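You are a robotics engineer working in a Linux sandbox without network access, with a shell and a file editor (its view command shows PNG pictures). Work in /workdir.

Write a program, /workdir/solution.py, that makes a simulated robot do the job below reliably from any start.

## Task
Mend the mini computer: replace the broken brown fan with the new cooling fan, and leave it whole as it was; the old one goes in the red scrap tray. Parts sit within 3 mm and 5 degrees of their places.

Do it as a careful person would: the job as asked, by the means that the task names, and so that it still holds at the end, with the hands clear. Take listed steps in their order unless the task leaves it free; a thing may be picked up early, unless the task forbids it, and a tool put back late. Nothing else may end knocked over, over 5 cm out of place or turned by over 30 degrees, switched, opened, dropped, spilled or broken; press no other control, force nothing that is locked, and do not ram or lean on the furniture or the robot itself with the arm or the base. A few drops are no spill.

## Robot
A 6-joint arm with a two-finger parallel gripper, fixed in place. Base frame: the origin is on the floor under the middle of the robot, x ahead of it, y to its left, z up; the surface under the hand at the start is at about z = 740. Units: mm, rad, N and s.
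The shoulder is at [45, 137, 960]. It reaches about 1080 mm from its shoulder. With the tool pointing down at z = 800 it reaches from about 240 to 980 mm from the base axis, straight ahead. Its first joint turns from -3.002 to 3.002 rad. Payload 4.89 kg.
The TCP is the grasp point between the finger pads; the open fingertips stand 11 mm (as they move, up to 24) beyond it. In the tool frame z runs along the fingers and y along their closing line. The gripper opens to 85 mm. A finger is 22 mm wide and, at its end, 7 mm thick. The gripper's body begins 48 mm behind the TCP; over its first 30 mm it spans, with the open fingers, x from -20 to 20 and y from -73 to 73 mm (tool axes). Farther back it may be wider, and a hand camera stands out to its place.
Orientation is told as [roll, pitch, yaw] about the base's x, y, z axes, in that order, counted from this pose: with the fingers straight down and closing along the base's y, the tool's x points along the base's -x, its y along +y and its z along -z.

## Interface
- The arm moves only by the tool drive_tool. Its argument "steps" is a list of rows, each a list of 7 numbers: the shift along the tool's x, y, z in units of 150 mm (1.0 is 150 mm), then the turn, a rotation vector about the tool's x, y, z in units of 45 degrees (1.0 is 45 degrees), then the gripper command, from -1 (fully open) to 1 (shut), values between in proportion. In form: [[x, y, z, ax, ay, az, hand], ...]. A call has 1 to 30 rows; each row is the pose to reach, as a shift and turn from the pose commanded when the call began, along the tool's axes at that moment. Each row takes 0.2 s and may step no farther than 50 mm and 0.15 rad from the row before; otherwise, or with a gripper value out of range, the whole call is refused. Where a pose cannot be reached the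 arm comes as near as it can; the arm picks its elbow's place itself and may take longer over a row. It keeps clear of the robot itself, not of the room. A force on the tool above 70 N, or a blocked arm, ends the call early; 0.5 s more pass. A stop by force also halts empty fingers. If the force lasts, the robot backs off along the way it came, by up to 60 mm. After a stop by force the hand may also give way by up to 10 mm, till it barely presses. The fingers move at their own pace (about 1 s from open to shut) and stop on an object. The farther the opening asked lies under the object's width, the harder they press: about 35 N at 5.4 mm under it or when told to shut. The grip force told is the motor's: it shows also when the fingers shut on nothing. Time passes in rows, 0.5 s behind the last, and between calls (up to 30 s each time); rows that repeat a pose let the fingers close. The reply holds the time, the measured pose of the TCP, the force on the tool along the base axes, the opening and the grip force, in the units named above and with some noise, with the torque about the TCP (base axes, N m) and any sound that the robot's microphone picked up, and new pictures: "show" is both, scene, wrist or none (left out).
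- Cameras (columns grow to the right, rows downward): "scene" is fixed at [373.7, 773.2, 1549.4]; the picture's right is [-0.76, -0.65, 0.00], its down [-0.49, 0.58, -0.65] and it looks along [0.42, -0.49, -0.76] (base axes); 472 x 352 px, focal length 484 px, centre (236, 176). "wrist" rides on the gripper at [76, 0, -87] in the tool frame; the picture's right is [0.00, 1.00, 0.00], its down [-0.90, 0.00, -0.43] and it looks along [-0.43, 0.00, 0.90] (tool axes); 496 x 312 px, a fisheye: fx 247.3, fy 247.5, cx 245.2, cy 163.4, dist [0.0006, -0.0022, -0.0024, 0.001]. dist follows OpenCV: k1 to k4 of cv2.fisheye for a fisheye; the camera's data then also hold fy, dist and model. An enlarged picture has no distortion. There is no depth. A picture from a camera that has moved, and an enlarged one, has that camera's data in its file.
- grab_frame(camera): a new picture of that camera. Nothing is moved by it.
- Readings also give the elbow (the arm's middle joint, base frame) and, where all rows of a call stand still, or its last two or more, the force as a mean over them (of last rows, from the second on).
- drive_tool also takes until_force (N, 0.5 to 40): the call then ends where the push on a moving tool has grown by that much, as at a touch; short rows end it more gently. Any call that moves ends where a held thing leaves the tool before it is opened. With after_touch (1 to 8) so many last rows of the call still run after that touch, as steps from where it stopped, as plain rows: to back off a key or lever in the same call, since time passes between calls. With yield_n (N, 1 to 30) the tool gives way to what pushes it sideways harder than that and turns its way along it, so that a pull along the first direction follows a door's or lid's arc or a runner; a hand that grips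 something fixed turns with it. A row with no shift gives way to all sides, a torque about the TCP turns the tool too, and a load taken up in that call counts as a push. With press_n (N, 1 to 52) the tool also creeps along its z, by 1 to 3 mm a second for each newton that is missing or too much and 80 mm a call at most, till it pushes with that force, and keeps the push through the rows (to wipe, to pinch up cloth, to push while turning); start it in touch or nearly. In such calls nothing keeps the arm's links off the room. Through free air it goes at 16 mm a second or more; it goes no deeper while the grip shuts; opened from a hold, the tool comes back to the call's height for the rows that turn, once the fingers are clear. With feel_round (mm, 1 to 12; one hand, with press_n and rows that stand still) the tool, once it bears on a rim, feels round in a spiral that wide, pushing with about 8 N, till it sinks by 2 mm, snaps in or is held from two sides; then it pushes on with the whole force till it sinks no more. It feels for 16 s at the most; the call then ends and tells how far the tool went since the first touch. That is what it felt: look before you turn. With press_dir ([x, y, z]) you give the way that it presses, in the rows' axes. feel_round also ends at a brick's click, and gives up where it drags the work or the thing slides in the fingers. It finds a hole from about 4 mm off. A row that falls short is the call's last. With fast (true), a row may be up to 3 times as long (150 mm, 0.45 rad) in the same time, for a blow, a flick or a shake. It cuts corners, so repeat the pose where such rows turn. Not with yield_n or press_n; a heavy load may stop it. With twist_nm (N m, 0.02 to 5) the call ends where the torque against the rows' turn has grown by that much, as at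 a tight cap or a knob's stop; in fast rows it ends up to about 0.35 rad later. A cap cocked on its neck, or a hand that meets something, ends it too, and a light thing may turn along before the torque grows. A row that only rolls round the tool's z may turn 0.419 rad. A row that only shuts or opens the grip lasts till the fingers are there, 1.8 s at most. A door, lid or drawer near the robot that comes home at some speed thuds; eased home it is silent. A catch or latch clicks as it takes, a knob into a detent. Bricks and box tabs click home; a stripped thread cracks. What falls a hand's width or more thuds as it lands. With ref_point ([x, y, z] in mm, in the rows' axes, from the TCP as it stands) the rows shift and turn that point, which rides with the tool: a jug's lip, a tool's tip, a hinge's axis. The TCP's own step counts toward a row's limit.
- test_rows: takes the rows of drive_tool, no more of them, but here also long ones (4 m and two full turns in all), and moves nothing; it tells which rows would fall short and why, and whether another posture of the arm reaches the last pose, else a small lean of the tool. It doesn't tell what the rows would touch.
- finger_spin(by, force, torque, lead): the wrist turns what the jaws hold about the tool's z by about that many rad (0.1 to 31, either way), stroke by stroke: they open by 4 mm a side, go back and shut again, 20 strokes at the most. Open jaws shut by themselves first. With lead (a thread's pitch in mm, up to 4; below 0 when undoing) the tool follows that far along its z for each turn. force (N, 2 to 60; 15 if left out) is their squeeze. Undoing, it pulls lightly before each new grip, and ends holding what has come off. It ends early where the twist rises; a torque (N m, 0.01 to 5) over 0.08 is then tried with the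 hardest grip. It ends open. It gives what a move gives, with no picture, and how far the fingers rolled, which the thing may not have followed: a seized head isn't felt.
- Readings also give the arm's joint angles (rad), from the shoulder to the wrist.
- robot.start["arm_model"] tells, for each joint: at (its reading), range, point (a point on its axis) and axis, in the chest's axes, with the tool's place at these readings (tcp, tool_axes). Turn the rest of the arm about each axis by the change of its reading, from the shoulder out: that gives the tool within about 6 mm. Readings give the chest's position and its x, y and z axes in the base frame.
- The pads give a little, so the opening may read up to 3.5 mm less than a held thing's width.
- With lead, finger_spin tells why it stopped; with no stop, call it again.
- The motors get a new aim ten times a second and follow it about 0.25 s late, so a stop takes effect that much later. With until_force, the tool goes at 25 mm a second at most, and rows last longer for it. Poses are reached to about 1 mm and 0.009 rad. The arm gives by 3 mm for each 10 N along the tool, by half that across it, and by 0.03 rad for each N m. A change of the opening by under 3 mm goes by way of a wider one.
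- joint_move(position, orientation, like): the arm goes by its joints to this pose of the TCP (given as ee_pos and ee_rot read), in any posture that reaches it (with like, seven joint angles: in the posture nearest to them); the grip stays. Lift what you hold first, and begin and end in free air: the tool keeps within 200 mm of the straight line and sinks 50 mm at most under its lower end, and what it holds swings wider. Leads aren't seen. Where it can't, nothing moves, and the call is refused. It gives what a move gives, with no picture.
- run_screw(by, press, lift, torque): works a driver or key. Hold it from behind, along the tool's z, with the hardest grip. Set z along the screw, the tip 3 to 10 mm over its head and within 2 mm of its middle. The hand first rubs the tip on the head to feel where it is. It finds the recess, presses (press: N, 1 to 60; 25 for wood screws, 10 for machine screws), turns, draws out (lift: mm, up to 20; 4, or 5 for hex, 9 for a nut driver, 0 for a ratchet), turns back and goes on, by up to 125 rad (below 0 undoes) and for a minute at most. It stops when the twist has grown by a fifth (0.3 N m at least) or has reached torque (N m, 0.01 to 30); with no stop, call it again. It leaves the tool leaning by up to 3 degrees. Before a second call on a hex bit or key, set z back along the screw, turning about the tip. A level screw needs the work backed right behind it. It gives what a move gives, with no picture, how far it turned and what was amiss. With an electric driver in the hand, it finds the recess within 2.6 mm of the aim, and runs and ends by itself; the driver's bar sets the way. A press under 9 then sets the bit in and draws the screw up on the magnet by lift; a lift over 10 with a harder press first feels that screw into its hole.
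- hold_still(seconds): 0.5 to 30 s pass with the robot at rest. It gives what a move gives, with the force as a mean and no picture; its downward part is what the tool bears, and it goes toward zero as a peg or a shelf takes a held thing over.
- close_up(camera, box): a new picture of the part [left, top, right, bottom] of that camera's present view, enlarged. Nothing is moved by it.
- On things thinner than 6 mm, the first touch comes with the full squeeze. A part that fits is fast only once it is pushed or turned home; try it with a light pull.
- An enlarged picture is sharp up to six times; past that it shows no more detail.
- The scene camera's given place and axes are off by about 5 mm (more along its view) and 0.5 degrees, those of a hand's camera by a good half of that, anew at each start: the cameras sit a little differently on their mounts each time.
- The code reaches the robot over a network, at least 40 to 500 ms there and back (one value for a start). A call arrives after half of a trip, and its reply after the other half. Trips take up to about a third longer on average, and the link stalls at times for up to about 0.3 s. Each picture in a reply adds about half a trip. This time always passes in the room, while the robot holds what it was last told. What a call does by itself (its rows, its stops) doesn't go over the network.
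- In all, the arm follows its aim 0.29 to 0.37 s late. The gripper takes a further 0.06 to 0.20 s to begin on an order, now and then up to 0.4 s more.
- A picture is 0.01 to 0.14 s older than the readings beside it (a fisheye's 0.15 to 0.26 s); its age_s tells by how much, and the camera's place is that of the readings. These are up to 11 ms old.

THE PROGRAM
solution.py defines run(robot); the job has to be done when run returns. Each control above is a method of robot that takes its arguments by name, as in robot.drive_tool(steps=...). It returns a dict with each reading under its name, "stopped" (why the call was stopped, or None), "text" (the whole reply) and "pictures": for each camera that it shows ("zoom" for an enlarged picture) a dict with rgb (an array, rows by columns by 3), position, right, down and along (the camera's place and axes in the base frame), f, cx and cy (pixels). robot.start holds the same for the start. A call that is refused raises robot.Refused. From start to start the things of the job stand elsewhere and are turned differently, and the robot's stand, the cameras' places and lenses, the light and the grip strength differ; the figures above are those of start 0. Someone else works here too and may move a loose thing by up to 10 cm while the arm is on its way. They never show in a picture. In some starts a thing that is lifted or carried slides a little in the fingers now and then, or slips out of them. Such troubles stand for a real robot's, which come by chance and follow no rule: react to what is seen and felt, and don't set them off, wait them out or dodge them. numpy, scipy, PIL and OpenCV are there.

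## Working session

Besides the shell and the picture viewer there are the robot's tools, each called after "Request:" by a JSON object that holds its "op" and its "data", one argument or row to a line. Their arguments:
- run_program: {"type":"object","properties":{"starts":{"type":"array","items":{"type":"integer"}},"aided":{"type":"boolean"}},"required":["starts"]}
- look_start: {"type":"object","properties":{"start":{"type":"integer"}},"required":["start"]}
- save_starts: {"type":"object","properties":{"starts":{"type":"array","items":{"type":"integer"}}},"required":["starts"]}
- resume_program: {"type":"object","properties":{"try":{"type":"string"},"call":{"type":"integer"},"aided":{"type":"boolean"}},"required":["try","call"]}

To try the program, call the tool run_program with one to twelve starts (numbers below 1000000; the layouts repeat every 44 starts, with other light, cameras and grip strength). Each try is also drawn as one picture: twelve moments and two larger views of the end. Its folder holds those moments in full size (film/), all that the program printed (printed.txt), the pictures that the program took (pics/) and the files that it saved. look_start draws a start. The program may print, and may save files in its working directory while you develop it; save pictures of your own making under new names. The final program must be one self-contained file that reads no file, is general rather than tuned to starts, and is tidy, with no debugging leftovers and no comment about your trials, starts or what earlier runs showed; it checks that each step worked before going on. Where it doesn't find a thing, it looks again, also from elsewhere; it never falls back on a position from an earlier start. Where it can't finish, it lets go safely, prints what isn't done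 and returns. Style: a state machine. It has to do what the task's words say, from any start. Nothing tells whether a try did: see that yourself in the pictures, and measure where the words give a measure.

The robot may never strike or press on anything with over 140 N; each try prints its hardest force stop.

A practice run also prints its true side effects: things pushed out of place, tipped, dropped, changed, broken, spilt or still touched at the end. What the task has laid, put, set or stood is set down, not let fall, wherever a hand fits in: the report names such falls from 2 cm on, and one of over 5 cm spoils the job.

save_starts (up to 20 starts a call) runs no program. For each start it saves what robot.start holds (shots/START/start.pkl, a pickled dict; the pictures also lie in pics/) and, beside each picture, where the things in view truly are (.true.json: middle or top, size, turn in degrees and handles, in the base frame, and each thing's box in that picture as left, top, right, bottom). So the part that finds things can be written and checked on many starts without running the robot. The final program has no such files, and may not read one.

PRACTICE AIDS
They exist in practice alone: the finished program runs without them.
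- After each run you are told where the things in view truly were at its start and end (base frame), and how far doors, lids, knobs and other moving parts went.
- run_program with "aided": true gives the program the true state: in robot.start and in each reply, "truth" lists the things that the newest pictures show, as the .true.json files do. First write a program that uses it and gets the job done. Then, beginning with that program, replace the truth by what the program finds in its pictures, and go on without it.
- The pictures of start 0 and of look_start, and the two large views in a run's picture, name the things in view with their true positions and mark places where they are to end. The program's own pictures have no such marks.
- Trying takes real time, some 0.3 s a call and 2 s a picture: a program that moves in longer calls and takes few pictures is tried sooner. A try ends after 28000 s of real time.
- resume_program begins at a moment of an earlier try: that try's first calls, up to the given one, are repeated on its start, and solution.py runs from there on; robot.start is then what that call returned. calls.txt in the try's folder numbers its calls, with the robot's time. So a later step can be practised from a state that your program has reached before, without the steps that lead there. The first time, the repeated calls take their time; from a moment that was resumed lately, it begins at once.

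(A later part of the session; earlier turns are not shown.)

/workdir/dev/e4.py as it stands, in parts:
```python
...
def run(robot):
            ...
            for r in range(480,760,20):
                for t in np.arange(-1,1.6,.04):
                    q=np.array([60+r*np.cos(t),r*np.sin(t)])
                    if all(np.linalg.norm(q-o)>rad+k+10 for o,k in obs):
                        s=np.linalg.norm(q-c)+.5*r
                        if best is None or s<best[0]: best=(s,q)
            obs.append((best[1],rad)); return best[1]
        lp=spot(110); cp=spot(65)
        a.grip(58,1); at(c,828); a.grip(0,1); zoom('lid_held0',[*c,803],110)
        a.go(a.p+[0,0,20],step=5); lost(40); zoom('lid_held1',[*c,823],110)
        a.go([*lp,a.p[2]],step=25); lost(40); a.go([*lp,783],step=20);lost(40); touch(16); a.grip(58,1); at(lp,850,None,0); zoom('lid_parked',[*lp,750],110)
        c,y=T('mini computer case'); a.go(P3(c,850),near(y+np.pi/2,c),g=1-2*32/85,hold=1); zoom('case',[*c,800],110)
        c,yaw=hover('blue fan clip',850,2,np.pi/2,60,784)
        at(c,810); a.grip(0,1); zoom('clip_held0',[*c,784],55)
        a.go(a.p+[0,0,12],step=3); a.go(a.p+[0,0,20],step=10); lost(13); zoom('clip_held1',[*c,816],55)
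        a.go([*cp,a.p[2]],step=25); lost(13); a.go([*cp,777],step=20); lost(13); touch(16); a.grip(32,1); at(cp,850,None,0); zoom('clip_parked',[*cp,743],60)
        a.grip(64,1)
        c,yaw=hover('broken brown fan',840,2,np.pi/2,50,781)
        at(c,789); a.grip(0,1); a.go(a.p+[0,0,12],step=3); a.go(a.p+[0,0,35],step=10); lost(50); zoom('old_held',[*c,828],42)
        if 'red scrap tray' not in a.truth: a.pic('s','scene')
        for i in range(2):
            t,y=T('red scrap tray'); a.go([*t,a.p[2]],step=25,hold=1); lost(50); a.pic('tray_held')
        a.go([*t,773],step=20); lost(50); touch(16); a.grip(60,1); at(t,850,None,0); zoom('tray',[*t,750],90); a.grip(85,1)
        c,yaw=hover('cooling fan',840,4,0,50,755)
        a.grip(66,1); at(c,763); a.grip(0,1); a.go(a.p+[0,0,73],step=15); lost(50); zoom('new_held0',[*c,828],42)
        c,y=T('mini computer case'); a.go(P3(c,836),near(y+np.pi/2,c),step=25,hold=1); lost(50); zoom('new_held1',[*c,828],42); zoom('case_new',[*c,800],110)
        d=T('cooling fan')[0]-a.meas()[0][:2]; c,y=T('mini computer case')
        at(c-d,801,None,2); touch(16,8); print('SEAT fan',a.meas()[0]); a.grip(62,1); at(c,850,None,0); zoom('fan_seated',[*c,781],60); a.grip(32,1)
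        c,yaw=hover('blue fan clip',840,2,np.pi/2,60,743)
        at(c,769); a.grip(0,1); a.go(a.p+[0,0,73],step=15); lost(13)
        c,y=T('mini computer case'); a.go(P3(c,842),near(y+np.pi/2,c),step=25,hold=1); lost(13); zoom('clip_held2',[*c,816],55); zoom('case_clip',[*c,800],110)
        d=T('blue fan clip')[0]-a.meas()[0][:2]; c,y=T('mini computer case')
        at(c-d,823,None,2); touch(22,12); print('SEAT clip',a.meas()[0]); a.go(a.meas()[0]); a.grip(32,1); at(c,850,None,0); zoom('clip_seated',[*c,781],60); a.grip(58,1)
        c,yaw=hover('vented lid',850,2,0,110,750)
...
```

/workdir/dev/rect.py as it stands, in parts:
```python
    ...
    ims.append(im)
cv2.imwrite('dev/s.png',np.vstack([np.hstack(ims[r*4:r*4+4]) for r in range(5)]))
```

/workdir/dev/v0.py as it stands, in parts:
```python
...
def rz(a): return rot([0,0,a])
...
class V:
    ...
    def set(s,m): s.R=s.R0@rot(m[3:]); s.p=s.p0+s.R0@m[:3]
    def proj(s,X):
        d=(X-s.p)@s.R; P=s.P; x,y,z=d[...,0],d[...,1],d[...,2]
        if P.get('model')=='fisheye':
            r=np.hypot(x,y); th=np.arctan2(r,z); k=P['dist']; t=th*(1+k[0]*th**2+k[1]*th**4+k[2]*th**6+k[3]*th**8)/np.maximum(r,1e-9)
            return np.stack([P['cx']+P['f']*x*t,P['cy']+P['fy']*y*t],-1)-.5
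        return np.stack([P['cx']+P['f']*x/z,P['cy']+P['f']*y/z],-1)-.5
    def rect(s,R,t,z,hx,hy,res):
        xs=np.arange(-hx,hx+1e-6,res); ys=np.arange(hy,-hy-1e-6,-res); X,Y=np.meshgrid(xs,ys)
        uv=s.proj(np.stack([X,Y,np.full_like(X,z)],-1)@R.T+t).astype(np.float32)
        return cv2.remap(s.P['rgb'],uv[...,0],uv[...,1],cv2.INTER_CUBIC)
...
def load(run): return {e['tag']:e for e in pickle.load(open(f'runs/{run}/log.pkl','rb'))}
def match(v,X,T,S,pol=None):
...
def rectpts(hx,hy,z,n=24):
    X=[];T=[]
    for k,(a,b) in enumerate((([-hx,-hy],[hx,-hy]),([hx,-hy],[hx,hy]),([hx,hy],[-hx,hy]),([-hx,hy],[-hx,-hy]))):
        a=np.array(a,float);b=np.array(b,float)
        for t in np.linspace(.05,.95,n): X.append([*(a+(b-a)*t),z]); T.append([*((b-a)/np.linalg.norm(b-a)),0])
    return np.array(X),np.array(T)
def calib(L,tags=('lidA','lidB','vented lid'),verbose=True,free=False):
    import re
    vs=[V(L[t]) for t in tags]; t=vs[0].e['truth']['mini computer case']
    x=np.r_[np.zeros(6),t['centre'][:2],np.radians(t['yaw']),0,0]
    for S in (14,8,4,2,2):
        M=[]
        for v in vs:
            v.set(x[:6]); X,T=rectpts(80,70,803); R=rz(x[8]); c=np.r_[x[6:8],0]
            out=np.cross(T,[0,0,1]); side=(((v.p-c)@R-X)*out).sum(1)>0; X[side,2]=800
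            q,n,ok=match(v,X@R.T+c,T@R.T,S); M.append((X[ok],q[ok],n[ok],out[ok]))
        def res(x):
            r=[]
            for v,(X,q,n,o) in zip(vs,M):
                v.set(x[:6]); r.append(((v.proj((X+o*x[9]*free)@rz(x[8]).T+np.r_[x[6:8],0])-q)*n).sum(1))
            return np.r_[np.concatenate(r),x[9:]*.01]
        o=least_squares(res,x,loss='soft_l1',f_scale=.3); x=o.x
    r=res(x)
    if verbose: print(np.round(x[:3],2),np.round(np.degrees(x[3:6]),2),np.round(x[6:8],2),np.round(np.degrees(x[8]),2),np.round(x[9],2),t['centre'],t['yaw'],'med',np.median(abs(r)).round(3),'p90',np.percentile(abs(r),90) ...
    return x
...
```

```bash
cd /workdir; sed -i "s/^def load(run):.*/def load(run):\n    L={}\n    for e in pickle.load(open(f'runs\/{run}\/log.pkl','rb')): L[e['tag'] if e['tag'] not in L else e['tag']+'2']=e\n    return L/" dev/v0.py; python3 dev/v0.py; cat > dev/g1.py <<'E'
import sys; sys.path.insert(0,'dev')
from v0 import *
L=load('008_start10'); x=calib(L,free=True); R=rz(x[8]); t=np.r_[x[6:8],0]
def show(tag,z,hx,hy,res,gain=1,t=t):
    im=V(L[tag],x[:6]).rect(R,t,z,hx,hy,res)[:,:,::-1].astype(float)*gain; im=np.clip(im,0,255).astype(np.uint8).copy()
    for k in range(-80,81,10):
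        c=int(round((k+hx)/res)); r=int(round((hy-k)/res))
        cv2.line(im,(c,0),(c,12),(0,255,255)); cv2.putText(im,str(k),(c-8,24),0,.35,(0,255,255)); cv2.line(im,(0,r),(12,r),(0,255,255)); cv2.putText(im,str(k),(14,r+4),0,.35,(0,255,255))
    cv2.putText(im,f'{tag} z={z}',(60,50),0,.6,(0,255,255))
    return im
A=np.hstack([show('vented lid',817,90,80,.2,2),show('case',800,90,80,.2,1.2)])
B=np.hstack([show('lid_held0',803,90,80,.2,2),show('case_new',800,90,80,.2,1.2)])
cv2.imwrite('dev/s.png',np.vstack([A,B]))
E
python3 dev/g1.py
```

```text
[-2.64 -0.3  -6.73] [-0.36  0.1  -0.1 ] [809.34 524.8 ] -69.55 0.0 [809.0, 525.0, 770.0] -70.0 med 0.087 p90 0.78 195
[-2.75 -0.35 -6.92] [-0.38  0.13 -0.14] [809.35 524.87] -69.52 0.07 [809.0, 525.0, 770.0] -70.0 med 0.103 p90 0.63 195
[-2.3   1.85 -0.99] [ 0.28 -0.39  0.23] [778.24 474.71] -142.23 0.0 [779.0, 474.0, 770.0] -142.0 med 0.123 p90 0.86 205
[-1.8   1.45  0.44] [ 0.21 -0.49  0.23] [777.9  474.64] -142.24 -0.65 [779.0, 474.0, 770.0] -142.0 med 0.073 p90 0.19 208
[-1.26 -0.58 -2.56] [-0.27 -0.09  0.04] [629.47 474.75] -97.33 0.0 [629.0, 474.0, 770.0] -97.0 med 0.188 p90 0.41 200
[-0.91 -0.66 -1.54] [-0.28 -0.16  0.03] [629.21 474.63] -97.32 -0.44 [629.0, 474.0, 770.0] -97.0 med 0.06 p90 0.24 212
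[-1.91  1.09  2.85] [-0.02 -0.   -0.04] [544.67 437.96] -35.85 0.0 [544.0, 437.0, 770.0] -36.0 med 0.104 p90 0.34 209
[-1.84  1.15  2.71] [-0.   -0.02 -0.04] [544.7 438. ] -35.86 0.07 [544.0, 437.0, 770.0] -36.0 med 0.129 p90 0.39 208
[-3.13  0.71 -1.46] [ 0.12 -0.16  0.38] [817.4   67.98] -163.35 0.0 [818.0, 67.0, 770.0] -163.0 med 0.169 p90 0.66 203
[-2.45  0.09  0.2 ] [ 0.   -0.29  0.45] [817.03  68.09] -163.43 -0.77 [818.0, 67.0, 770.0] -163.0 med 0.089 p90 0.27 205
[ 0.68 -1.04  2.15] [-0.27 -0.3  -0.15] [544.18 437.83] -35.61 0.0 [544.0, 437.0, 770.0] -36.0 med 0.07 p90 0.27 211
[ 0.67 -1.05  2.22] [-0.27 -0.3  -0.14] [544.17 437.82] -35.61 -0.03 [544.0, 437.0, 770.0] -36.0 med 0.068 p90 0.24 211
[-2.75 -0.35 -6.92] [-0.38  0.13 -0.14] [809.35 524.87] -69.52 0.07 [809.0, 525.0, 770.0] -70.0 med 0.103 p90 0.63 195
```

View /workdir/dev/s.png

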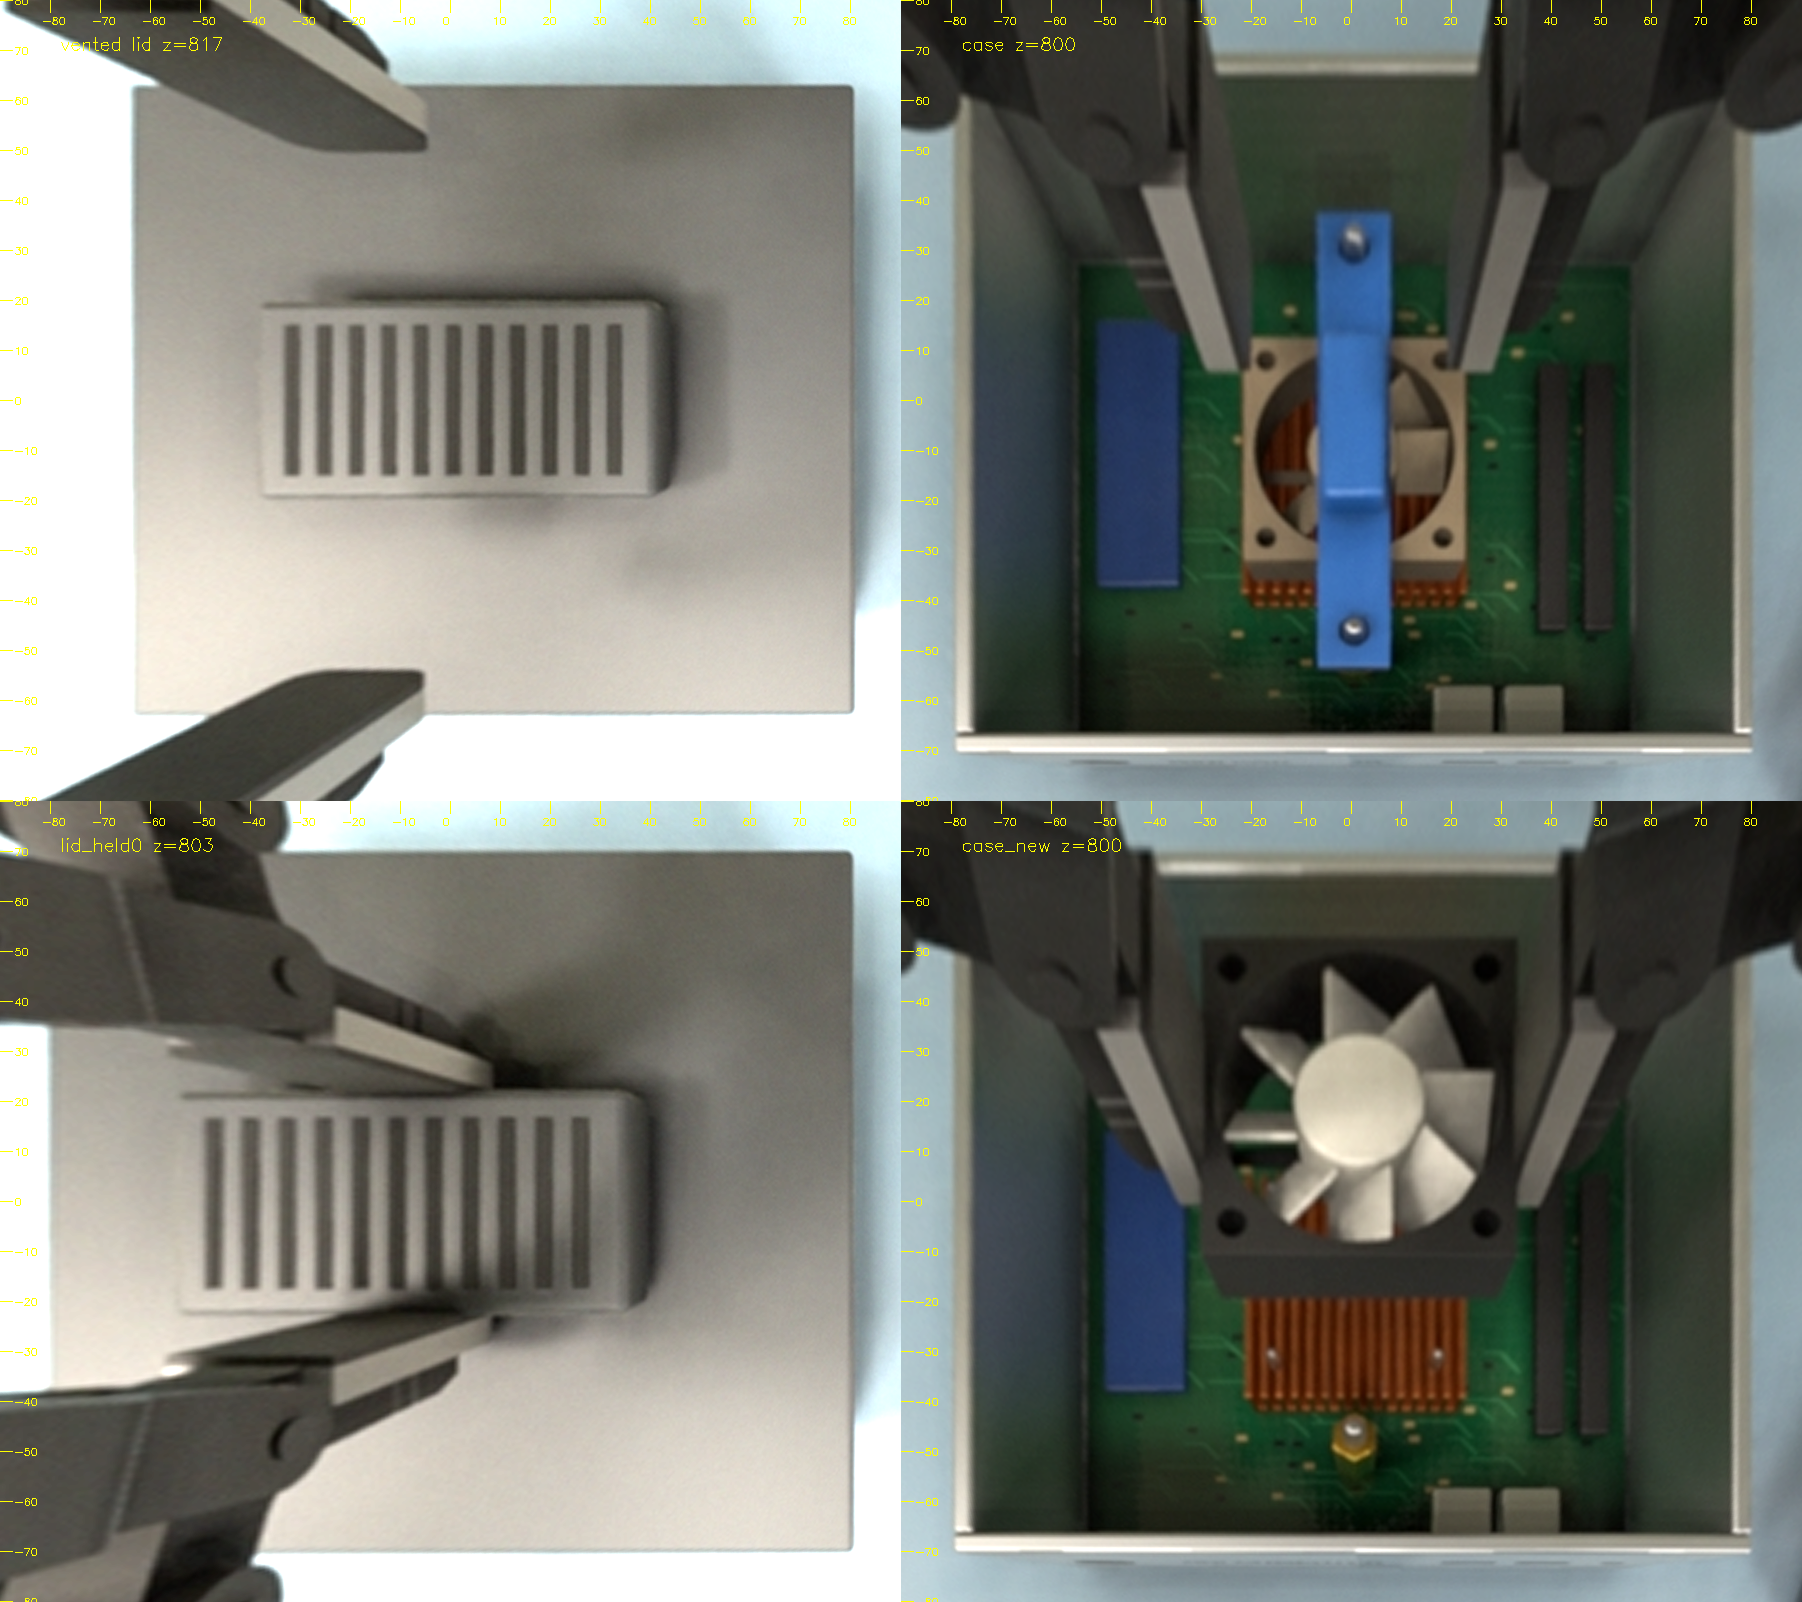

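```bash
cd /workdir; cat > dev/g2.py <<'E'
import sys; sys.path.insert(0,'dev')
from v0 import *
def lidmodel(g):
    pitch,w,l,z,ins=g
    X,T=rectpts(80-ins,70-ins,803); pol=[0]*len(X); X=list(X);T=list(T)
    for k in range(-5,6):
        for s in (1,-1):
            for y in (-10,0,10): X.append([k*pitch+s*w/2,y,z]); T.append([0,s,0]); pol.append(1)
            X.append([k*pitch,s*l/2,z]); T.append([-s,0,0]); pol.append(1)
    return np.array(X,float),np.array(T,float),np.array(pol)
def cal2(L,g0=(6.45,3,30,817,0),free=True,tags=('lidA','lidB','vented lid')):
    x=calib(L,verbose=False)[:9]; x=np.r_[x,g0]; vs=[V(L[t]) for t in tags]
    for S in (3,2,2):
        M=[]
        for v in vs:
            v.set(x[:6]); X,T,pol=lidmodel(x[9:]); R=rz(x[8]); c=np.r_[x[6:8],0]
            out=np.cross(T,[0,0,1]); side=((((v.p-c)@R-X)*out).sum(1)>0)&(pol==0)
            q,n,ok=match(v,X@R.T+c,T@R.T,S); q2,n,ok2=match(v,X@R.T+c,T@R.T,S,1); q[pol>0]=q2[pol>0]; ok[pol>0]=ok2[pol>0]; ok&=~side; M.append((q,n,ok))
        def res(x):
            r=[]
            for v,(q,n,ok) in zip(vs,M):
                v.set(x[:6]); r.append(((v.proj(lidmodel(x[9:])[0]@rz(x[8]).T+np.r_[x[6:8],0])-q)*n).sum(1)[ok])
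            return np.r_[np.concatenate(r),(x[9:]-g0)*(.01 if free else 1e3)]
        x=least_squares(res,x,loss='soft_l1',f_scale=.3).x
    r=res(x)
    print(np.round(x[:3],2),np.round(np.degrees(x[3:6]),2),np.round(x[6:8],2),np.round(np.degrees(x[8]),2),np.round(x[9:],2),'med',np.median(abs(r)).round(3),'p90',np.percentile(abs(r),90).round(2),len(r))
    return x
if __name__=='__main__':
    for s in (10,38,16,2,22,46): cal2(load(f'008_start{s}'))
E
python3 dev/g2.py
```

```text
[-1.87  0.56 -6.3 ] [-0.19 -0.07  0.14] [809.22 524.64] -69.83 [6.4100e+00 3.2400e+00 3.0260e+01 8.1701e+02 9.0000e-02] med 0.09 p90 0.33 395
[-1.96  1.88 -0.82] [ 0.26 -0.46  0.16] [778.19 474.74] -142.2 [6.4000e+00 3.3600e+00 3.0230e+01 8.1713e+02 8.0000e-02] med 0.077 p90 0.31 424
[-0.96  0.05 -2.44] [-0.18 -0.09 -0.35] [629.12 475.15] -96.93 [ 6.4000e+00  3.2900e+00  3.0280e+01  8.1722e+02 -1.0000e-02] med 0.099 p90 0.32 404
[-2.6   1.38  3.11] [0.02 0.07 0.04] [544.7  437.45] -35.89 [6.4000e+00 3.3100e+00 3.0290e+01 8.1719e+02 3.0000e-02] med 0.13 p90 0.36 382
[-2.48  0.33 -0.82] [ 0.01 -0.29  0.32] [817.23  68.14] -163.29 [6.3800e+00 3.3300e+00 3.0140e+01 8.1708e+02 2.9000e-01] med 0.092 p90 0.35 412
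[ 0.6  -0.61  2.25] [-0.2  -0.34 -0.02] [544.32 437.5 ] -35.75 [ 6.4000e+00  3.2900e+00  3.0330e+01  8.1719e+02 -3.0000e-02] med 0.077 p90 0.31 415
```

```bash
cd /workdir && ls . dev src runs && cat dev/xlib.py && cat dev/e4.py
```

```text
.:
dev
pics
runs
shots
solution.py
src
start0

dev:
e1.py
e2.py
e3.py
e4.py
e5.py
g1.py
g2.py
m0.png
m1.png
m2.png
mont.py
rect.py
s.png
sheet.py
v0.py
xlib.py

runs:
004_start0
005_start0
006_start0
007_start0
008_start10
008_start16
008_start2
008_start22
008_start38
008_start46
009_start2

src:
import numpy as np, cv2, pickle, time
from scipy.spatial.transform import Rotation as Rot
R0=np.diag([-1.,1.,-1.])
def Rof(rpy): return Rot.from_euler('xyz',rpy).as_matrix()@R0
def down(yaw): return Rof([0,0,yaw])
def tip(w): return 11+np.sqrt(57.49**2-(37-(85-w)/2)**2)-44
class Arm:
    def __init__(s,robot):
        s.r=robot; s.last=robot.start; s.p=np.array(s.last['ee_pos'],float); s.R=Rof(s.last['ee_rot']); s.g=-1.; s.log=[]
        s.truth={}; s.upd(robot.start)
    def upd(s,r):
        for t in r.get('truth',[]) or []:
            if 'centre' in t: s.truth[t['name']]=t
    def meas(s): return np.array(s.last['ee_pos'],float),Rof(s.last['ee_rot'])
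    def rows(s,ps,**kw):
        rows=[list(s.R.T@(p-s.p)/150)+list(Rot.from_matrix(s.R.T@R).as_rotvec()/(np.pi/4))+[g] for p,R,g in ps]
        r=s.r.drive_tool(steps=[[float(x) for x in w] for w in rows],**kw); s.last=r; s.upd(r)
        s.g=ps[-1][2]
        if r['stopped']: s.p,s.R=s.meas()
        else: s.p,s.R=ps[-1][0].copy(),ps[-1][1].copy()
        print('t',r['time'],'cmd',np.round(ps[-1][0],1),'pos',r['ee_pos'],r['ee_rot'],'F',r['wrist_force'],'M',r['moment'],'o',r['opening'],r['grasp_force'],'|',(r['stopped'] or '')[:50],r.get('heard',''),r.get('mean force',''))
        return r
    def go(s,p,R=None,step=40,hold=0,g=None,**kw):
        p=np.array(p,float); R=s.R if R is None else R
        if np.isscalar(R): R=down(R)
        g=s.g if g is None else g
        rv=Rot.from_matrix(s.R.T@R).as_rotvec()
        n=max(1,int(np.ceil(max(np.linalg.norm(p-s.p)/step,np.linalg.norm(rv)/0.14))))
        ps=[(s.p+(p-s.p)*k/n,s.R@Rot.from_rotvec(rv*k/n).as_matrix(),g) for k in range(1,n+1)]+[(p,R,g)]*hold
        for i in range(0,len(ps),30):
            r=s.rows(ps[i:i+30],**kw)
            if r['stopped']: break
        return r
    def grip(s,w,n=2): return s.rows([(s.p,s.R,float(np.clip(1-2*w/85,-1,1)))]*n)
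    def pic(s,tag,cam='wrist',box=None):
        r=s.r.grab_frame(camera=cam) if box is None else s.r.close_up(camera=cam,box=[int(b) for b in box])
        s.upd(r)
        P=list(r['pictures'].values())[0]
        s.log.append(dict(tag=tag,P=P,ee=s.meas(),truth=dict(s.truth),o=s.last['opening']))
        return P
    def save(s): pickle.dump(s.log,open('log.pkl','wb'))
def proj(P,X):
    d=np.atleast_2d(X)-P['position']; x,y,z=d@P['right'],d@P['down'],d@P['along']
    if P.get('model')=='fisheye':
        r=np.hypot(x,y); th=np.arctan2(r,z); k=P['dist']; t=th*(1+k[0]*th**2+k[1]*th**4+k[2]*th**6+k[3]*th**8)/np.maximum(r,1e-9)
        return np.c_[P['cx']+P['f']*x*t,P['cy']+P['fy']*y*t]
    return np.c_[P['cx']+P['f']*x/z,P['cy']+P['f']*y/z]
def fine(a,p,R=None,tol=0.25,n=4,**kw):
    p=np.array(p,float); R=a.R if R is None else (down(R) if np.isscalar(R) else R)
    a.go(p,R,hold=1,**kw)
    for i in range(n):
        q,Q=a.meas(); e=p-q; w=Rot.from_matrix(R@Q.T)
        if np.linalg.norm(e)<tol and w.magnitude()<0.003: break
        a.go(a.p+e,w.as_matrix()@a.R,hold=1)
def wrap(a): return (a+np.pi)%(2*np.pi)-np.pi
def zmax(p):
    r=np.sqrt((p[0]-60)**2+p[1]**2-134**2)-100
    return 960-242+np.sqrt(max(815.5**2-r*r,0))
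def az(p): return np.arctan2(p[1],p[0]-60)-np.arcsin(134/np.hypot(p[0]-60,p[1]))
def near(y,p,k=2):
    return min((y+i*2*np.pi/k for i in range(-k*2,k*2+1)),key=lambda v:abs(v-az(p)))
def run(robot):
    a=Arm(robot)
    def T(n):
        t=a.truth[n]; return np.array(t['centre'][:2]),np.radians(t['yaw'])
    def P3(p,z): return np.array([p[0],p[1],min(z,zmax(p))])
    def zoom(tag,c,r):
        P=a.pic(tag+'_w')
        X=np.array([[c[0]+r*np.cos(t),c[1]+r*np.sin(t),c[2]] for t in np.linspace(0,6.28,12)])
        d=X-P['position']; uv=np.c_[d@P['right'],d@P['down']]/(d@P['along'])[:,None]
        uv=proj(P,X); lo=np.clip(uv.min(0),0,[496,312]); hi=np.clip(uv.max(0),0,[496,312])
        a.pic(tag,box=[*lo,*hi]); print(tag,{k[:10]:(v['centre'],v['yaw'],v['tilt']) for k,v in a.truth.items() if 'leaf' not in k})
    def at(p,z,yaw=None,n=1):
        q=P3(p,z); a.go(q,yaw,hold=1)
        for i in range(n):
            e=q-a.meas()[0]
            if np.linalg.norm(e)>.5: a.go(a.p+e)
    def touch(dz,f=5): return a.go(a.p-[0,0,dz],step=2,until_force=f)
    def hover(n,z,k,dy,r,zc):
        for i in range(3):
            c,y=T(n); yaw=near(y+dy,c,k); at(c,z,yaw,0); zoom(n,[*c,zc],r)
            if np.linalg.norm(T(n)[0]-c)<3: break
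            print('MOVED',n)
        return c,yaw
    def lost(w):
        if abs(a.last['opening']-w)>3: print('LOST'); a.pic('lost'); a.pic('losts','scene'); a.go(a.p+[0,0,0],g=-1); at(a.p,900); a.pic('lost'); raise StopIteration
    try:
        c,y=T('mini computer case'); f,_=T('cooling fan'); m=(c+f)/2; u=(m-[60,0])/np.linalg.norm(m-[60,0])
        a.go([*(m-u*130),1020],az(m),hold=1); a.pic('survey'); a.pic('survey_s','scene')
        c,y=T('mini computer case'); yaw=near(y,c)
        u=(c-[60,0])/np.linalg.norm(c-[60,0])
        at(c-u*50,900,near(y+np.pi/2,c),0); zoom('lidA',[*c,803],110)
        at(c-u*70,890,yaw,0); zoom('lidB',[*c,803],110)
        c,yaw=hover('vented lid',860,2,0,110,803)
        obs=[(T(n)[0],r) for n,r in (('mini computer case',110),('cooling fan',60),('red scrap tray',90)) if n in a.truth]
        def spot(rad):
            best=None
            for r in range(480,760,20):
                for t in np.arange(-1,1.6,.04):
                    q=np.array([60+r*np.cos(t),r*np.sin(t)])
                    if all(np.linalg.norm(q-o)>rad+k+10 for o,k in obs):
                        s=np.linalg.norm(q-c)+.5*r
                        if best is None or s<best[0]: best=(s,q)
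            obs.append((best[1],rad)); return best[1]
        lp=spot(110); cp=spot(65)
        a.grip(58,1); at(c,828); a.grip(0,1); zoom('lid_held0',[*c,803],110)
        a.go(a.p+[0,0,20],step=5); lost(40); zoom('lid_held1',[*c,823],110)
        a.go([*lp,a.p[2]],step=25); lost(40); a.go([*lp,783],step=20);lost(40); touch(16); a.grip(58,1); at(lp,850,None,0); zoom('lid_parked',[*lp,750],110)
        c,y=T('mini computer case'); a.go(P3(c,850),near(y+np.pi/2,c),g=1-2*32/85,hold=1); zoom('case',[*c,800],110)
        c,yaw=hover('blue fan clip',850,2,np.pi/2,60,784)
        at(c,810); a.grip(0,1); zoom('clip_held0',[*c,784],55)
        a.go(a.p+[0,0,12],step=3); a.go(a.p+[0,0,20],step=10); lost(13); zoom('clip_held1',[*c,816],55)
        a.go([*cp,a.p[2]],step=25); lost(13); a.go([*cp,777],step=20); lost(13); touch(16); a.grip(32,1); at(cp,850,None,0); zoom('clip_parked',[*cp,743],60)
        a.grip(64,1)
        c,yaw=hover('broken brown fan',840,2,np.pi/2,50,781)
        at(c,789); a.grip(0,1); a.go(a.p+[0,0,12],step=3); a.go(a.p+[0,0,35],step=10); lost(50); zoom('old_held',[*c,828],42)
        if 'red scrap tray' not in a.truth: a.pic('s','scene')
        for i in range(2):
            t,y=T('red scrap tray'); a.go([*t,a.p[2]],step=25,hold=1); lost(50); a.pic('tray_held')
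        a.go([*t,773],step=20); lost(50); touch(16); a.grip(60,1); at(t,850,None,0); zoom('tray',[*t,750],90); a.grip(85,1)
        c,yaw=hover('cooling fan',840,4,0,50,755)
        a.grip(66,1); at(c,763); a.grip(0,1); a.go(a.p+[0,0,73],step=15); lost(50); zoom('new_held0',[*c,828],42)
        c,y=T('mini computer case'); a.go(P3(c,836),near(y+np.pi/2,c),step=25,hold=1); lost(50); zoom('new_held1',[*c,828],42); zoom('case_new',[*c,800],110)
        d=T('cooling fan')[0]-a.meas()[0][:2]; c,y=T('mini computer case')
        at(c-d,801,None,2); touch(16,8); print('SEAT fan',a.meas()[0]); a.grip(62,1); at(c,850,None,0); zoom('fan_seated',[*c,781],60); a.grip(32,1)
        c,yaw=hover('blue fan clip',840,2,np.pi/2,60,743)
        at(c,769); a.grip(0,1); a.go(a.p+[0,0,73],step=15); lost(13)
        c,y=T('mini computer case'); a.go(P3(c,842),near(y+np.pi/2,c),step=25,hold=1); lost(13); zoom('clip_held2',[*c,816],55); zoom('case_clip',[*c,800],110)
        d=T('blue fan clip')[0]-a.meas()[0][:2]; c,y=T('mini computer case')
        at(c-d,823,None,2); touch(22,12); print('SEAT clip',a.meas()[0]); a.go(a.meas()[0]); a.grip(32,1); at(c,850,None,0); zoom('clip_seated',[*c,781],60); a.grip(58,1)
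        c,yaw=hover('vented lid',850,2,0,110,750)
        at(c,775); a.grip(0,1); a.go(a.p+[0,0,73],step=15,hold=1); lost(40); zoom('lid_held2',[*c,823],110); a.pic('s','scene')
        c,y=T('mini computer case'); a.go(P3(c,846),near(y,c),step=25,hold=1); lost(40); zoom('lid_held3',[*c,821],110)
        d=T('vented lid')[0]-a.meas()[0][:2]; c,y=T('mini computer case')
        at(c-d,840,None,2); touch(22,12); print('SEAT lid',a.meas()[0]); a.go(a.meas()[0]); a.grip(58,1); at(c,860,None,0); zoom('lid_seated',[*c,803],110)
    except StopIteration: pass
    finally: a.save()
```

```bash
cd /workdir && cat dev/v0.py && cat dev/g2.py && cat dev/sheet.py dev/rect.py
```

```text
import numpy as np, cv2, pickle
from scipy.spatial.transform import Rotation as Rot
from scipy.optimize import least_squares
def rot(v): return Rot.from_rotvec(v).as_matrix()
def rz(a): return rot([0,0,a])
def tip(w): return 11+np.sqrt(57.49**2-(37-(85-w)/2)**2)-44
class V:
    def __init__(s,e,m=np.zeros(6)):
        s.e=e; s.P=P=e['P']; s.R0=np.c_[P['right'],P['down'],P['along']]; s.p0=np.array(P['position']); s.set(m); s.im=P['rgb'].astype(np.float32)
    def set(s,m): s.R=s.R0@rot(m[3:]); s.p=s.p0+s.R0@m[:3]
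    def proj(s,X):
        d=(X-s.p)@s.R; P=s.P; x,y,z=d[...,0],d[...,1],d[...,2]
        if P.get('model')=='fisheye':
            r=np.hypot(x,y); th=np.arctan2(r,z); k=P['dist']; t=th*(1+k[0]*th**2+k[1]*th**4+k[2]*th**6+k[3]*th**8)/np.maximum(r,1e-9)
            return np.stack([P['cx']+P['f']*x*t,P['cy']+P['fy']*y*t],-1)-.5
        return np.stack([P['cx']+P['f']*x/z,P['cy']+P['f']*y/z],-1)-.5
    def rect(s,R,t,z,hx,hy,res):
        xs=np.arange(-hx,hx+1e-6,res); ys=np.arange(hy,-hy-1e-6,-res); X,Y=np.meshgrid(xs,ys)
        uv=s.proj(np.stack([X,Y,np.full_like(X,z)],-1)@R.T+t).astype(np.float32)
        return cv2.remap(s.P['rgb'],uv[...,0],uv[...,1],cv2.INTER_CUBIC)
    def hidden(s,X):
        p,R=s.e['ee']; w=s.e['o']; a=(s.p-p)@R; b=(X-p)@R; h=np.zeros(len(X),bool); T=tip(w)
        for sg in (1,-1):
            for lo,hi in (([-12,w/2-1,T-40],[12,w/2+9,T+1]),([-15,w/2+2,T-65],[15,w/2+22,T-10]),([-21,8,-90],[21,w/2+36,T-42])):
                lo=np.array(lo,float);hi=np.array(hi,float)
                if sg<0: lo[1],hi[1]=-hi[1],-lo[1]
                t0=(lo-a)/(b-a); t1=(hi-a)/(b-a); n=np.minimum(t0,t1).max(1); f=np.maximum(t0,t1).min(1)
                h|=(n<f)&(n<1)&(f>0)
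        return h
def load(run):
    L={}
    for e in pickle.load(open(f'runs/{run}/log.pkl','rb')): L[e['tag'] if e['tag'] not in L else e['tag']+'2']=e
    return L
def match(v,X,T,S,pol=None):
    u=v.proj(X); d=v.proj(X+T*.1)-u; d/=np.linalg.norm(d,axis=1)[:,None]; n=np.c_[-d[:,1],d[:,0]]
    s=np.arange(-S-1,S+1.01,.5)
    pr=sum(cv2.remap(v.im,*(u[:,None]+n[:,None]*s[:,None]+d[:,None]*k).astype(np.float32).transpose(2,0,1),cv2.INTER_LINEAR) for k in (-1.5,0,1.5))/3
    g=pr[:,2:]-pr[:,:-2]; g=np.linalg.norm(g,axis=2) if pol is None else g.sum(2)*pol
    k=g[:,1:-1].argmax(1)+1; i=np.arange(len(X)); a,b,c=g[i,k-1],g[i,k],g[i,k+1]
    off=s[1:-1][k]+.5*np.clip(.5*(a-c)/np.minimum(a-2*b+c,-1e-6),-1,1)
    H,W=v.im.shape[:2]; ok=(u>S+2).all(1)&(u[:,0]<W-S-2)&(u[:,1]<H-S-2)&~v.hidden(X)&(b>3)
    return u+n*off[:,None],n,ok
def rectpts(hx,hy,z,n=24):
    X=[];T=[]
    for k,(a,b) in enumerate((([-hx,-hy],[hx,-hy]),([hx,-hy],[hx,hy]),([hx,hy],[-hx,hy]),([-hx,hy],[-hx,-hy]))):
        a=np.array(a,float);b=np.array(b,float)
        for t in np.linspace(.05,.95,n): X.append([*(a+(b-a)*t),z]); T.append([*((b-a)/np.linalg.norm(b-a)),0])
    return np.array(X),np.array(T)
def calib(L,tags=('lidA','lidB','vented lid'),verbose=True,free=False):
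    import re
    vs=[V(L[t]) for t in tags]; t=vs[0].e['truth']['mini computer case']
    x=np.r_[np.zeros(6),t['centre'][:2],np.radians(t['yaw']),0,0]
    for S in (14,8,4,2,2):
        M=[]
        for v in vs:
            v.set(x[:6]); X,T=rectpts(80,70,803); R=rz(x[8]); c=np.r_[x[6:8],0]
            out=np.cross(T,[0,0,1]); side=(((v.p-c)@R-X)*out).sum(1)>0; X[side,2]=800
            q,n,ok=match(v,X@R.T+c,T@R.T,S); M.append((X[ok],q[ok],n[ok],out[ok]))
        def res(x):
            r=[]
            for v,(X,q,n,o) in zip(vs,M):
                v.set(x[:6]); r.append(((v.proj((X+o*x[9]*free)@rz(x[8]).T+np.r_[x[6:8],0])-q)*n).sum(1))
            return np.r_[np.concatenate(r),x[9:]*.01]
        o=least_squares(res,x,loss='soft_l1',f_scale=.3); x=o.x
    r=res(x)
    if verbose: print(np.round(x[:3],2),np.round(np.degrees(x[3:6]),2),np.round(x[6:8],2),np.round(np.degrees(x[8]),2),np.round(x[9],2),t['centre'],t['yaw'],'med',np.median(abs(r)).round(3),'p90',np.percentile(abs(r),90).round(2),len(r))
    return x
if __name__=='__main__':
    for s in (10,38,16,2,22,46):
        L=load(f'008_start{s}'); calib(L); calib(L,free=True)
import sys; sys.path.insert(0,'dev')
from v0 import *
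def lidmodel(g):
    pitch,w,l,z,ins=g
    X,T=rectpts(80-ins,70-ins,803); pol=[0]*len(X); X=list(X);T=list(T)
    for k in range(-5,6):
        for s in (1,-1):
            for y in (-10,0,10): X.append([k*pitch+s*w/2,y,z]); T.append([0,s,0]); pol.append(1)
            X.append([k*pitch,s*l/2,z]); T.append([-s,0,0]); pol.append(1)
    return np.array(X,float),np.array(T,float),np.array(pol)
def cal2(L,g0=(6.45,3,30,817,0),free=True,tags=('lidA','lidB','vented lid')):
    x=calib(L,verbose=False)[:9]; x=np.r_[x,g0]; vs=[V(L[t]) for t in tags]
    for S in (3,2,2):
        M=[]
        for v in vs:
            v.set(x[:6]); X,T,pol=lidmodel(x[9:]); R=rz(x[8]); c=np.r_[x[6:8],0]
            out=np.cross(T,[0,0,1]); side=((((v.p-c)@R-X)*out).sum(1)>0)&(pol==0)
            q,n,ok=match(v,X@R.T+c,T@R.T,S); q2,n,ok2=match(v,X@R.T+c,T@R.T,S,1); q[pol>0]=q2[pol>0]; ok[pol>0]=ok2[pol>0]; ok&=~side; M.append((q,n,ok))
        def res(x):
            r=[]
            for v,(q,n,ok) in zip(vs,M):
                v.set(x[:6]); r.append(((v.proj(lidmodel(x[9:])[0]@rz(x[8]).T+np.r_[x[6:8],0])-q)*n).sum(1)[ok])
            return np.r_[np.concatenate(r),(x[9:]-g0)*(.01 if free else 1e3)]
        x=least_squares(res,x,loss='soft_l1',f_scale=.3).x
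    r=res(x)
    print(np.round(x[:3],2),np.round(np.degrees(x[3:6]),2),np.round(x[6:8],2),np.round(np.degrees(x[8]),2),np.round(x[9:],2),'med',np.median(abs(r)).round(3),'p90',np.percentile(abs(r),90).round(2),len(r))
    return x
if __name__=='__main__':
    for s in (10,38,16,2,22,46): cal2(load(f'008_start{s}'))
import sys,cv2,numpy as np
out=sys.argv[1]; cols=int(sys.argv[2]); sc=float(sys.argv[3]); fs=sys.argv[4:]
ims=[cv2.imread(f) for f in fs]
h=max(i.shape[0] for i in ims); w=max(i.shape[1] for i in ims)
R=(len(ims)+cols-1)//cols
S=np.zeros((int(R*h*sc)+2,int(cols*w*sc)+2,3),np.uint8)
for k,(im,f) in enumerate(zip(ims,fs)):
    im=cv2.resize(im,None,fx=sc,fy=sc,interpolation=cv2.INTER_CUBIC if sc>1 else cv2.INTER_AREA)
    cv2.putText(im,'/'.join(f.split('/')[-3:]).replace('pics/','')[:-4],(3,12),0,0.4,(0,255,255),1)
    y=int(k//cols*h*sc);x=int(k%cols*w*sc)
    S[y:y+im.shape[0],x:x+im.shape[1]]=im
cv2.imwrite(out,S)
import pickle,json,numpy as np,cv2,sys
sys.path.insert(0,'dev')
from xlib import proj
def rect(P,z,x0=100,x1=1200,y0=-500,y1=1100,res=4):
    xs=np.arange(x1,x0,-res);ys=np.arange(y1,y0,-res)
    X,Y=np.meshgrid(xs,ys,indexing='ij')
    W=np.c_[X.ravel(),Y.ravel(),np.full(X.size,z)]
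    uv=proj(P,W); uv[(W-P['position'])@P['along']<1]=-10
    uv=uv.reshape(*X.shape,2).astype(np.float32)-0.5
    return cv2.remap(P['rgb'],uv[...,0],uv[...,1],cv2.INTER_LINEAR)
ims=[]
for i in [0,1,5,8,11,14,16,17,20,22,26,27,28,33,37,38,42,46,10,29]:
    s=pickle.load(open(f'shots/{i}/start.pkl','rb'))
    im=rect(s['pictures']['scene'],740)[:,:,::-1].copy()
    cv2.putText(im,str(i),(5,20),0,0.7,(0,255,255),2)
    for r in (400,900): cv2.circle(im,(1100//4,(1200-60)//4),r//4,(0,255,0),1)
    ims.append(im)
cv2.imwrite('dev/s.png',np.vstack([np.hstack(ims[r*4:r*4+4]) for r in range(5)]))
```

```bash
cd /workdir && python3 dev/rect.py && cat shots/0/pics/*scene*.true.json | head -80 && ls shots/0/pics runs/008_start10 runs/008_start10/pics | head -120
```

```text
{"time_s": 0.0, "things": [{"name": "mini computer case", "centre": [781.0, 527.0, 770.0], "size": [160.0, 140.0, 60.0], "yaw": -123.0, "tilt": 0, "foot_top_z": [740.0, 800.0], "box": [118, 271, 212, 309]}, {"name": "cooling fan", "centre": [688.0, 366.0, 747.0], "size": [50.0, 50.0, 15.0], "yaw": -113.0, "tilt": 0, "foot_top_z": [740.0, 755.0], "box": [237, 218, 272, 251]}, {"name": "vented lid", "centre": [781.0, 527.0, 805.0], "size": [160.0, 140.0, 24.0], "yaw": -123.0, "tilt": 0, "foot_top_z": [793.0, 817.0], "box": [108, 207, 210, 294]}, {"name": "red scrap tray", "top": [765.0, 236.0, 744.0], "size": [120.0, 100.0], "yaw": 76.0}, {"name": "red scrap tray", "centre": [765.0, 236.0, 752.0], "size": [130.0, 110.0, 25.0], "yaw": 76.0, "tilt": 0, "foot_top_z": [740.0, 765.0], "box": [228, 144, 303, 206]}]}runs/008_start10:
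calls.txt
film
film.png
log.pkl
pics
printed.txt
solution.py

runs/008_start10/pics:
000_scene.json
000_scene.png
000_wrist.json
000_wrist.png
002_wrist.json
002_wrist.png
003_scene.json
003_scene.png
005_wrist.json
005_wrist.png
006_zoom.json
006_zoom.png
009_wrist.json
009_wrist.png
010_zoom.json
010_zoom.png
012_wrist.json
012_wrist.png
013_zoom.json
013_zoom.png
019_wrist.json
019_wrist.png
020_zoom.json
020_zoom.png
023_wrist.json
023_wrist.png
024_zoom.json
024_zoom.png
031_wrist.json
031_wrist.png
032_zoom.json
032_zoom.png
035_wrist.json
035_wrist.png
036_zoom.json
036_zoom.png
038_wrist.json
038_wrist.png
039_zoom.json
039_zoom.png
044_wrist.json
044_wrist.png
045_zoom.json
045_zoom.png
048_wrist.json
048_wrist.png
049_zoom.json
049_zoom.png
057_wrist.json
057_wrist.png
058_zoom.json
058_zoom.png
062_wrist.json
062_wrist.png
063_zoom.json
063_zoom.png
070_wrist.json
070_wrist.png
071_zoom.json
071_zoom.png
073_wrist.json
073_wrist.png
076_wrist.json
076_wrist.png
082_wrist.json
082_wrist.png
083_zoom.json
083_zoom.png
087_wrist.json
087_wrist.png
088_zoom.json
088_zoom.png
095_wrist.json
095_wrist.png
096_zoom.json
096_zoom.png
099_wrist.json
099_wrist.png
100_zoom.json
100_zoom.png
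101_wrist.json
101_wrist.png
102_zoom.json
102_zoom.png
110_wrist.json
110_wrist.png
111_zoom.json
111_zoom.png
115_wrist.json
115_wrist.png
116_zoom.json
116_zoom.png
123_wrist.json
123_wrist.png
124_zoom.json
124_zoom.png
125_wrist.json
125_wrist.png
126_zoom.json
126_zoom.png
136_wrist.json
136_wrist.png
137_zoom.json
137_zoom.png
140_wrist.json
140_wrist.png
141_zoom.json
141_zoom.png
147_wrist.json
147_wrist.png
```

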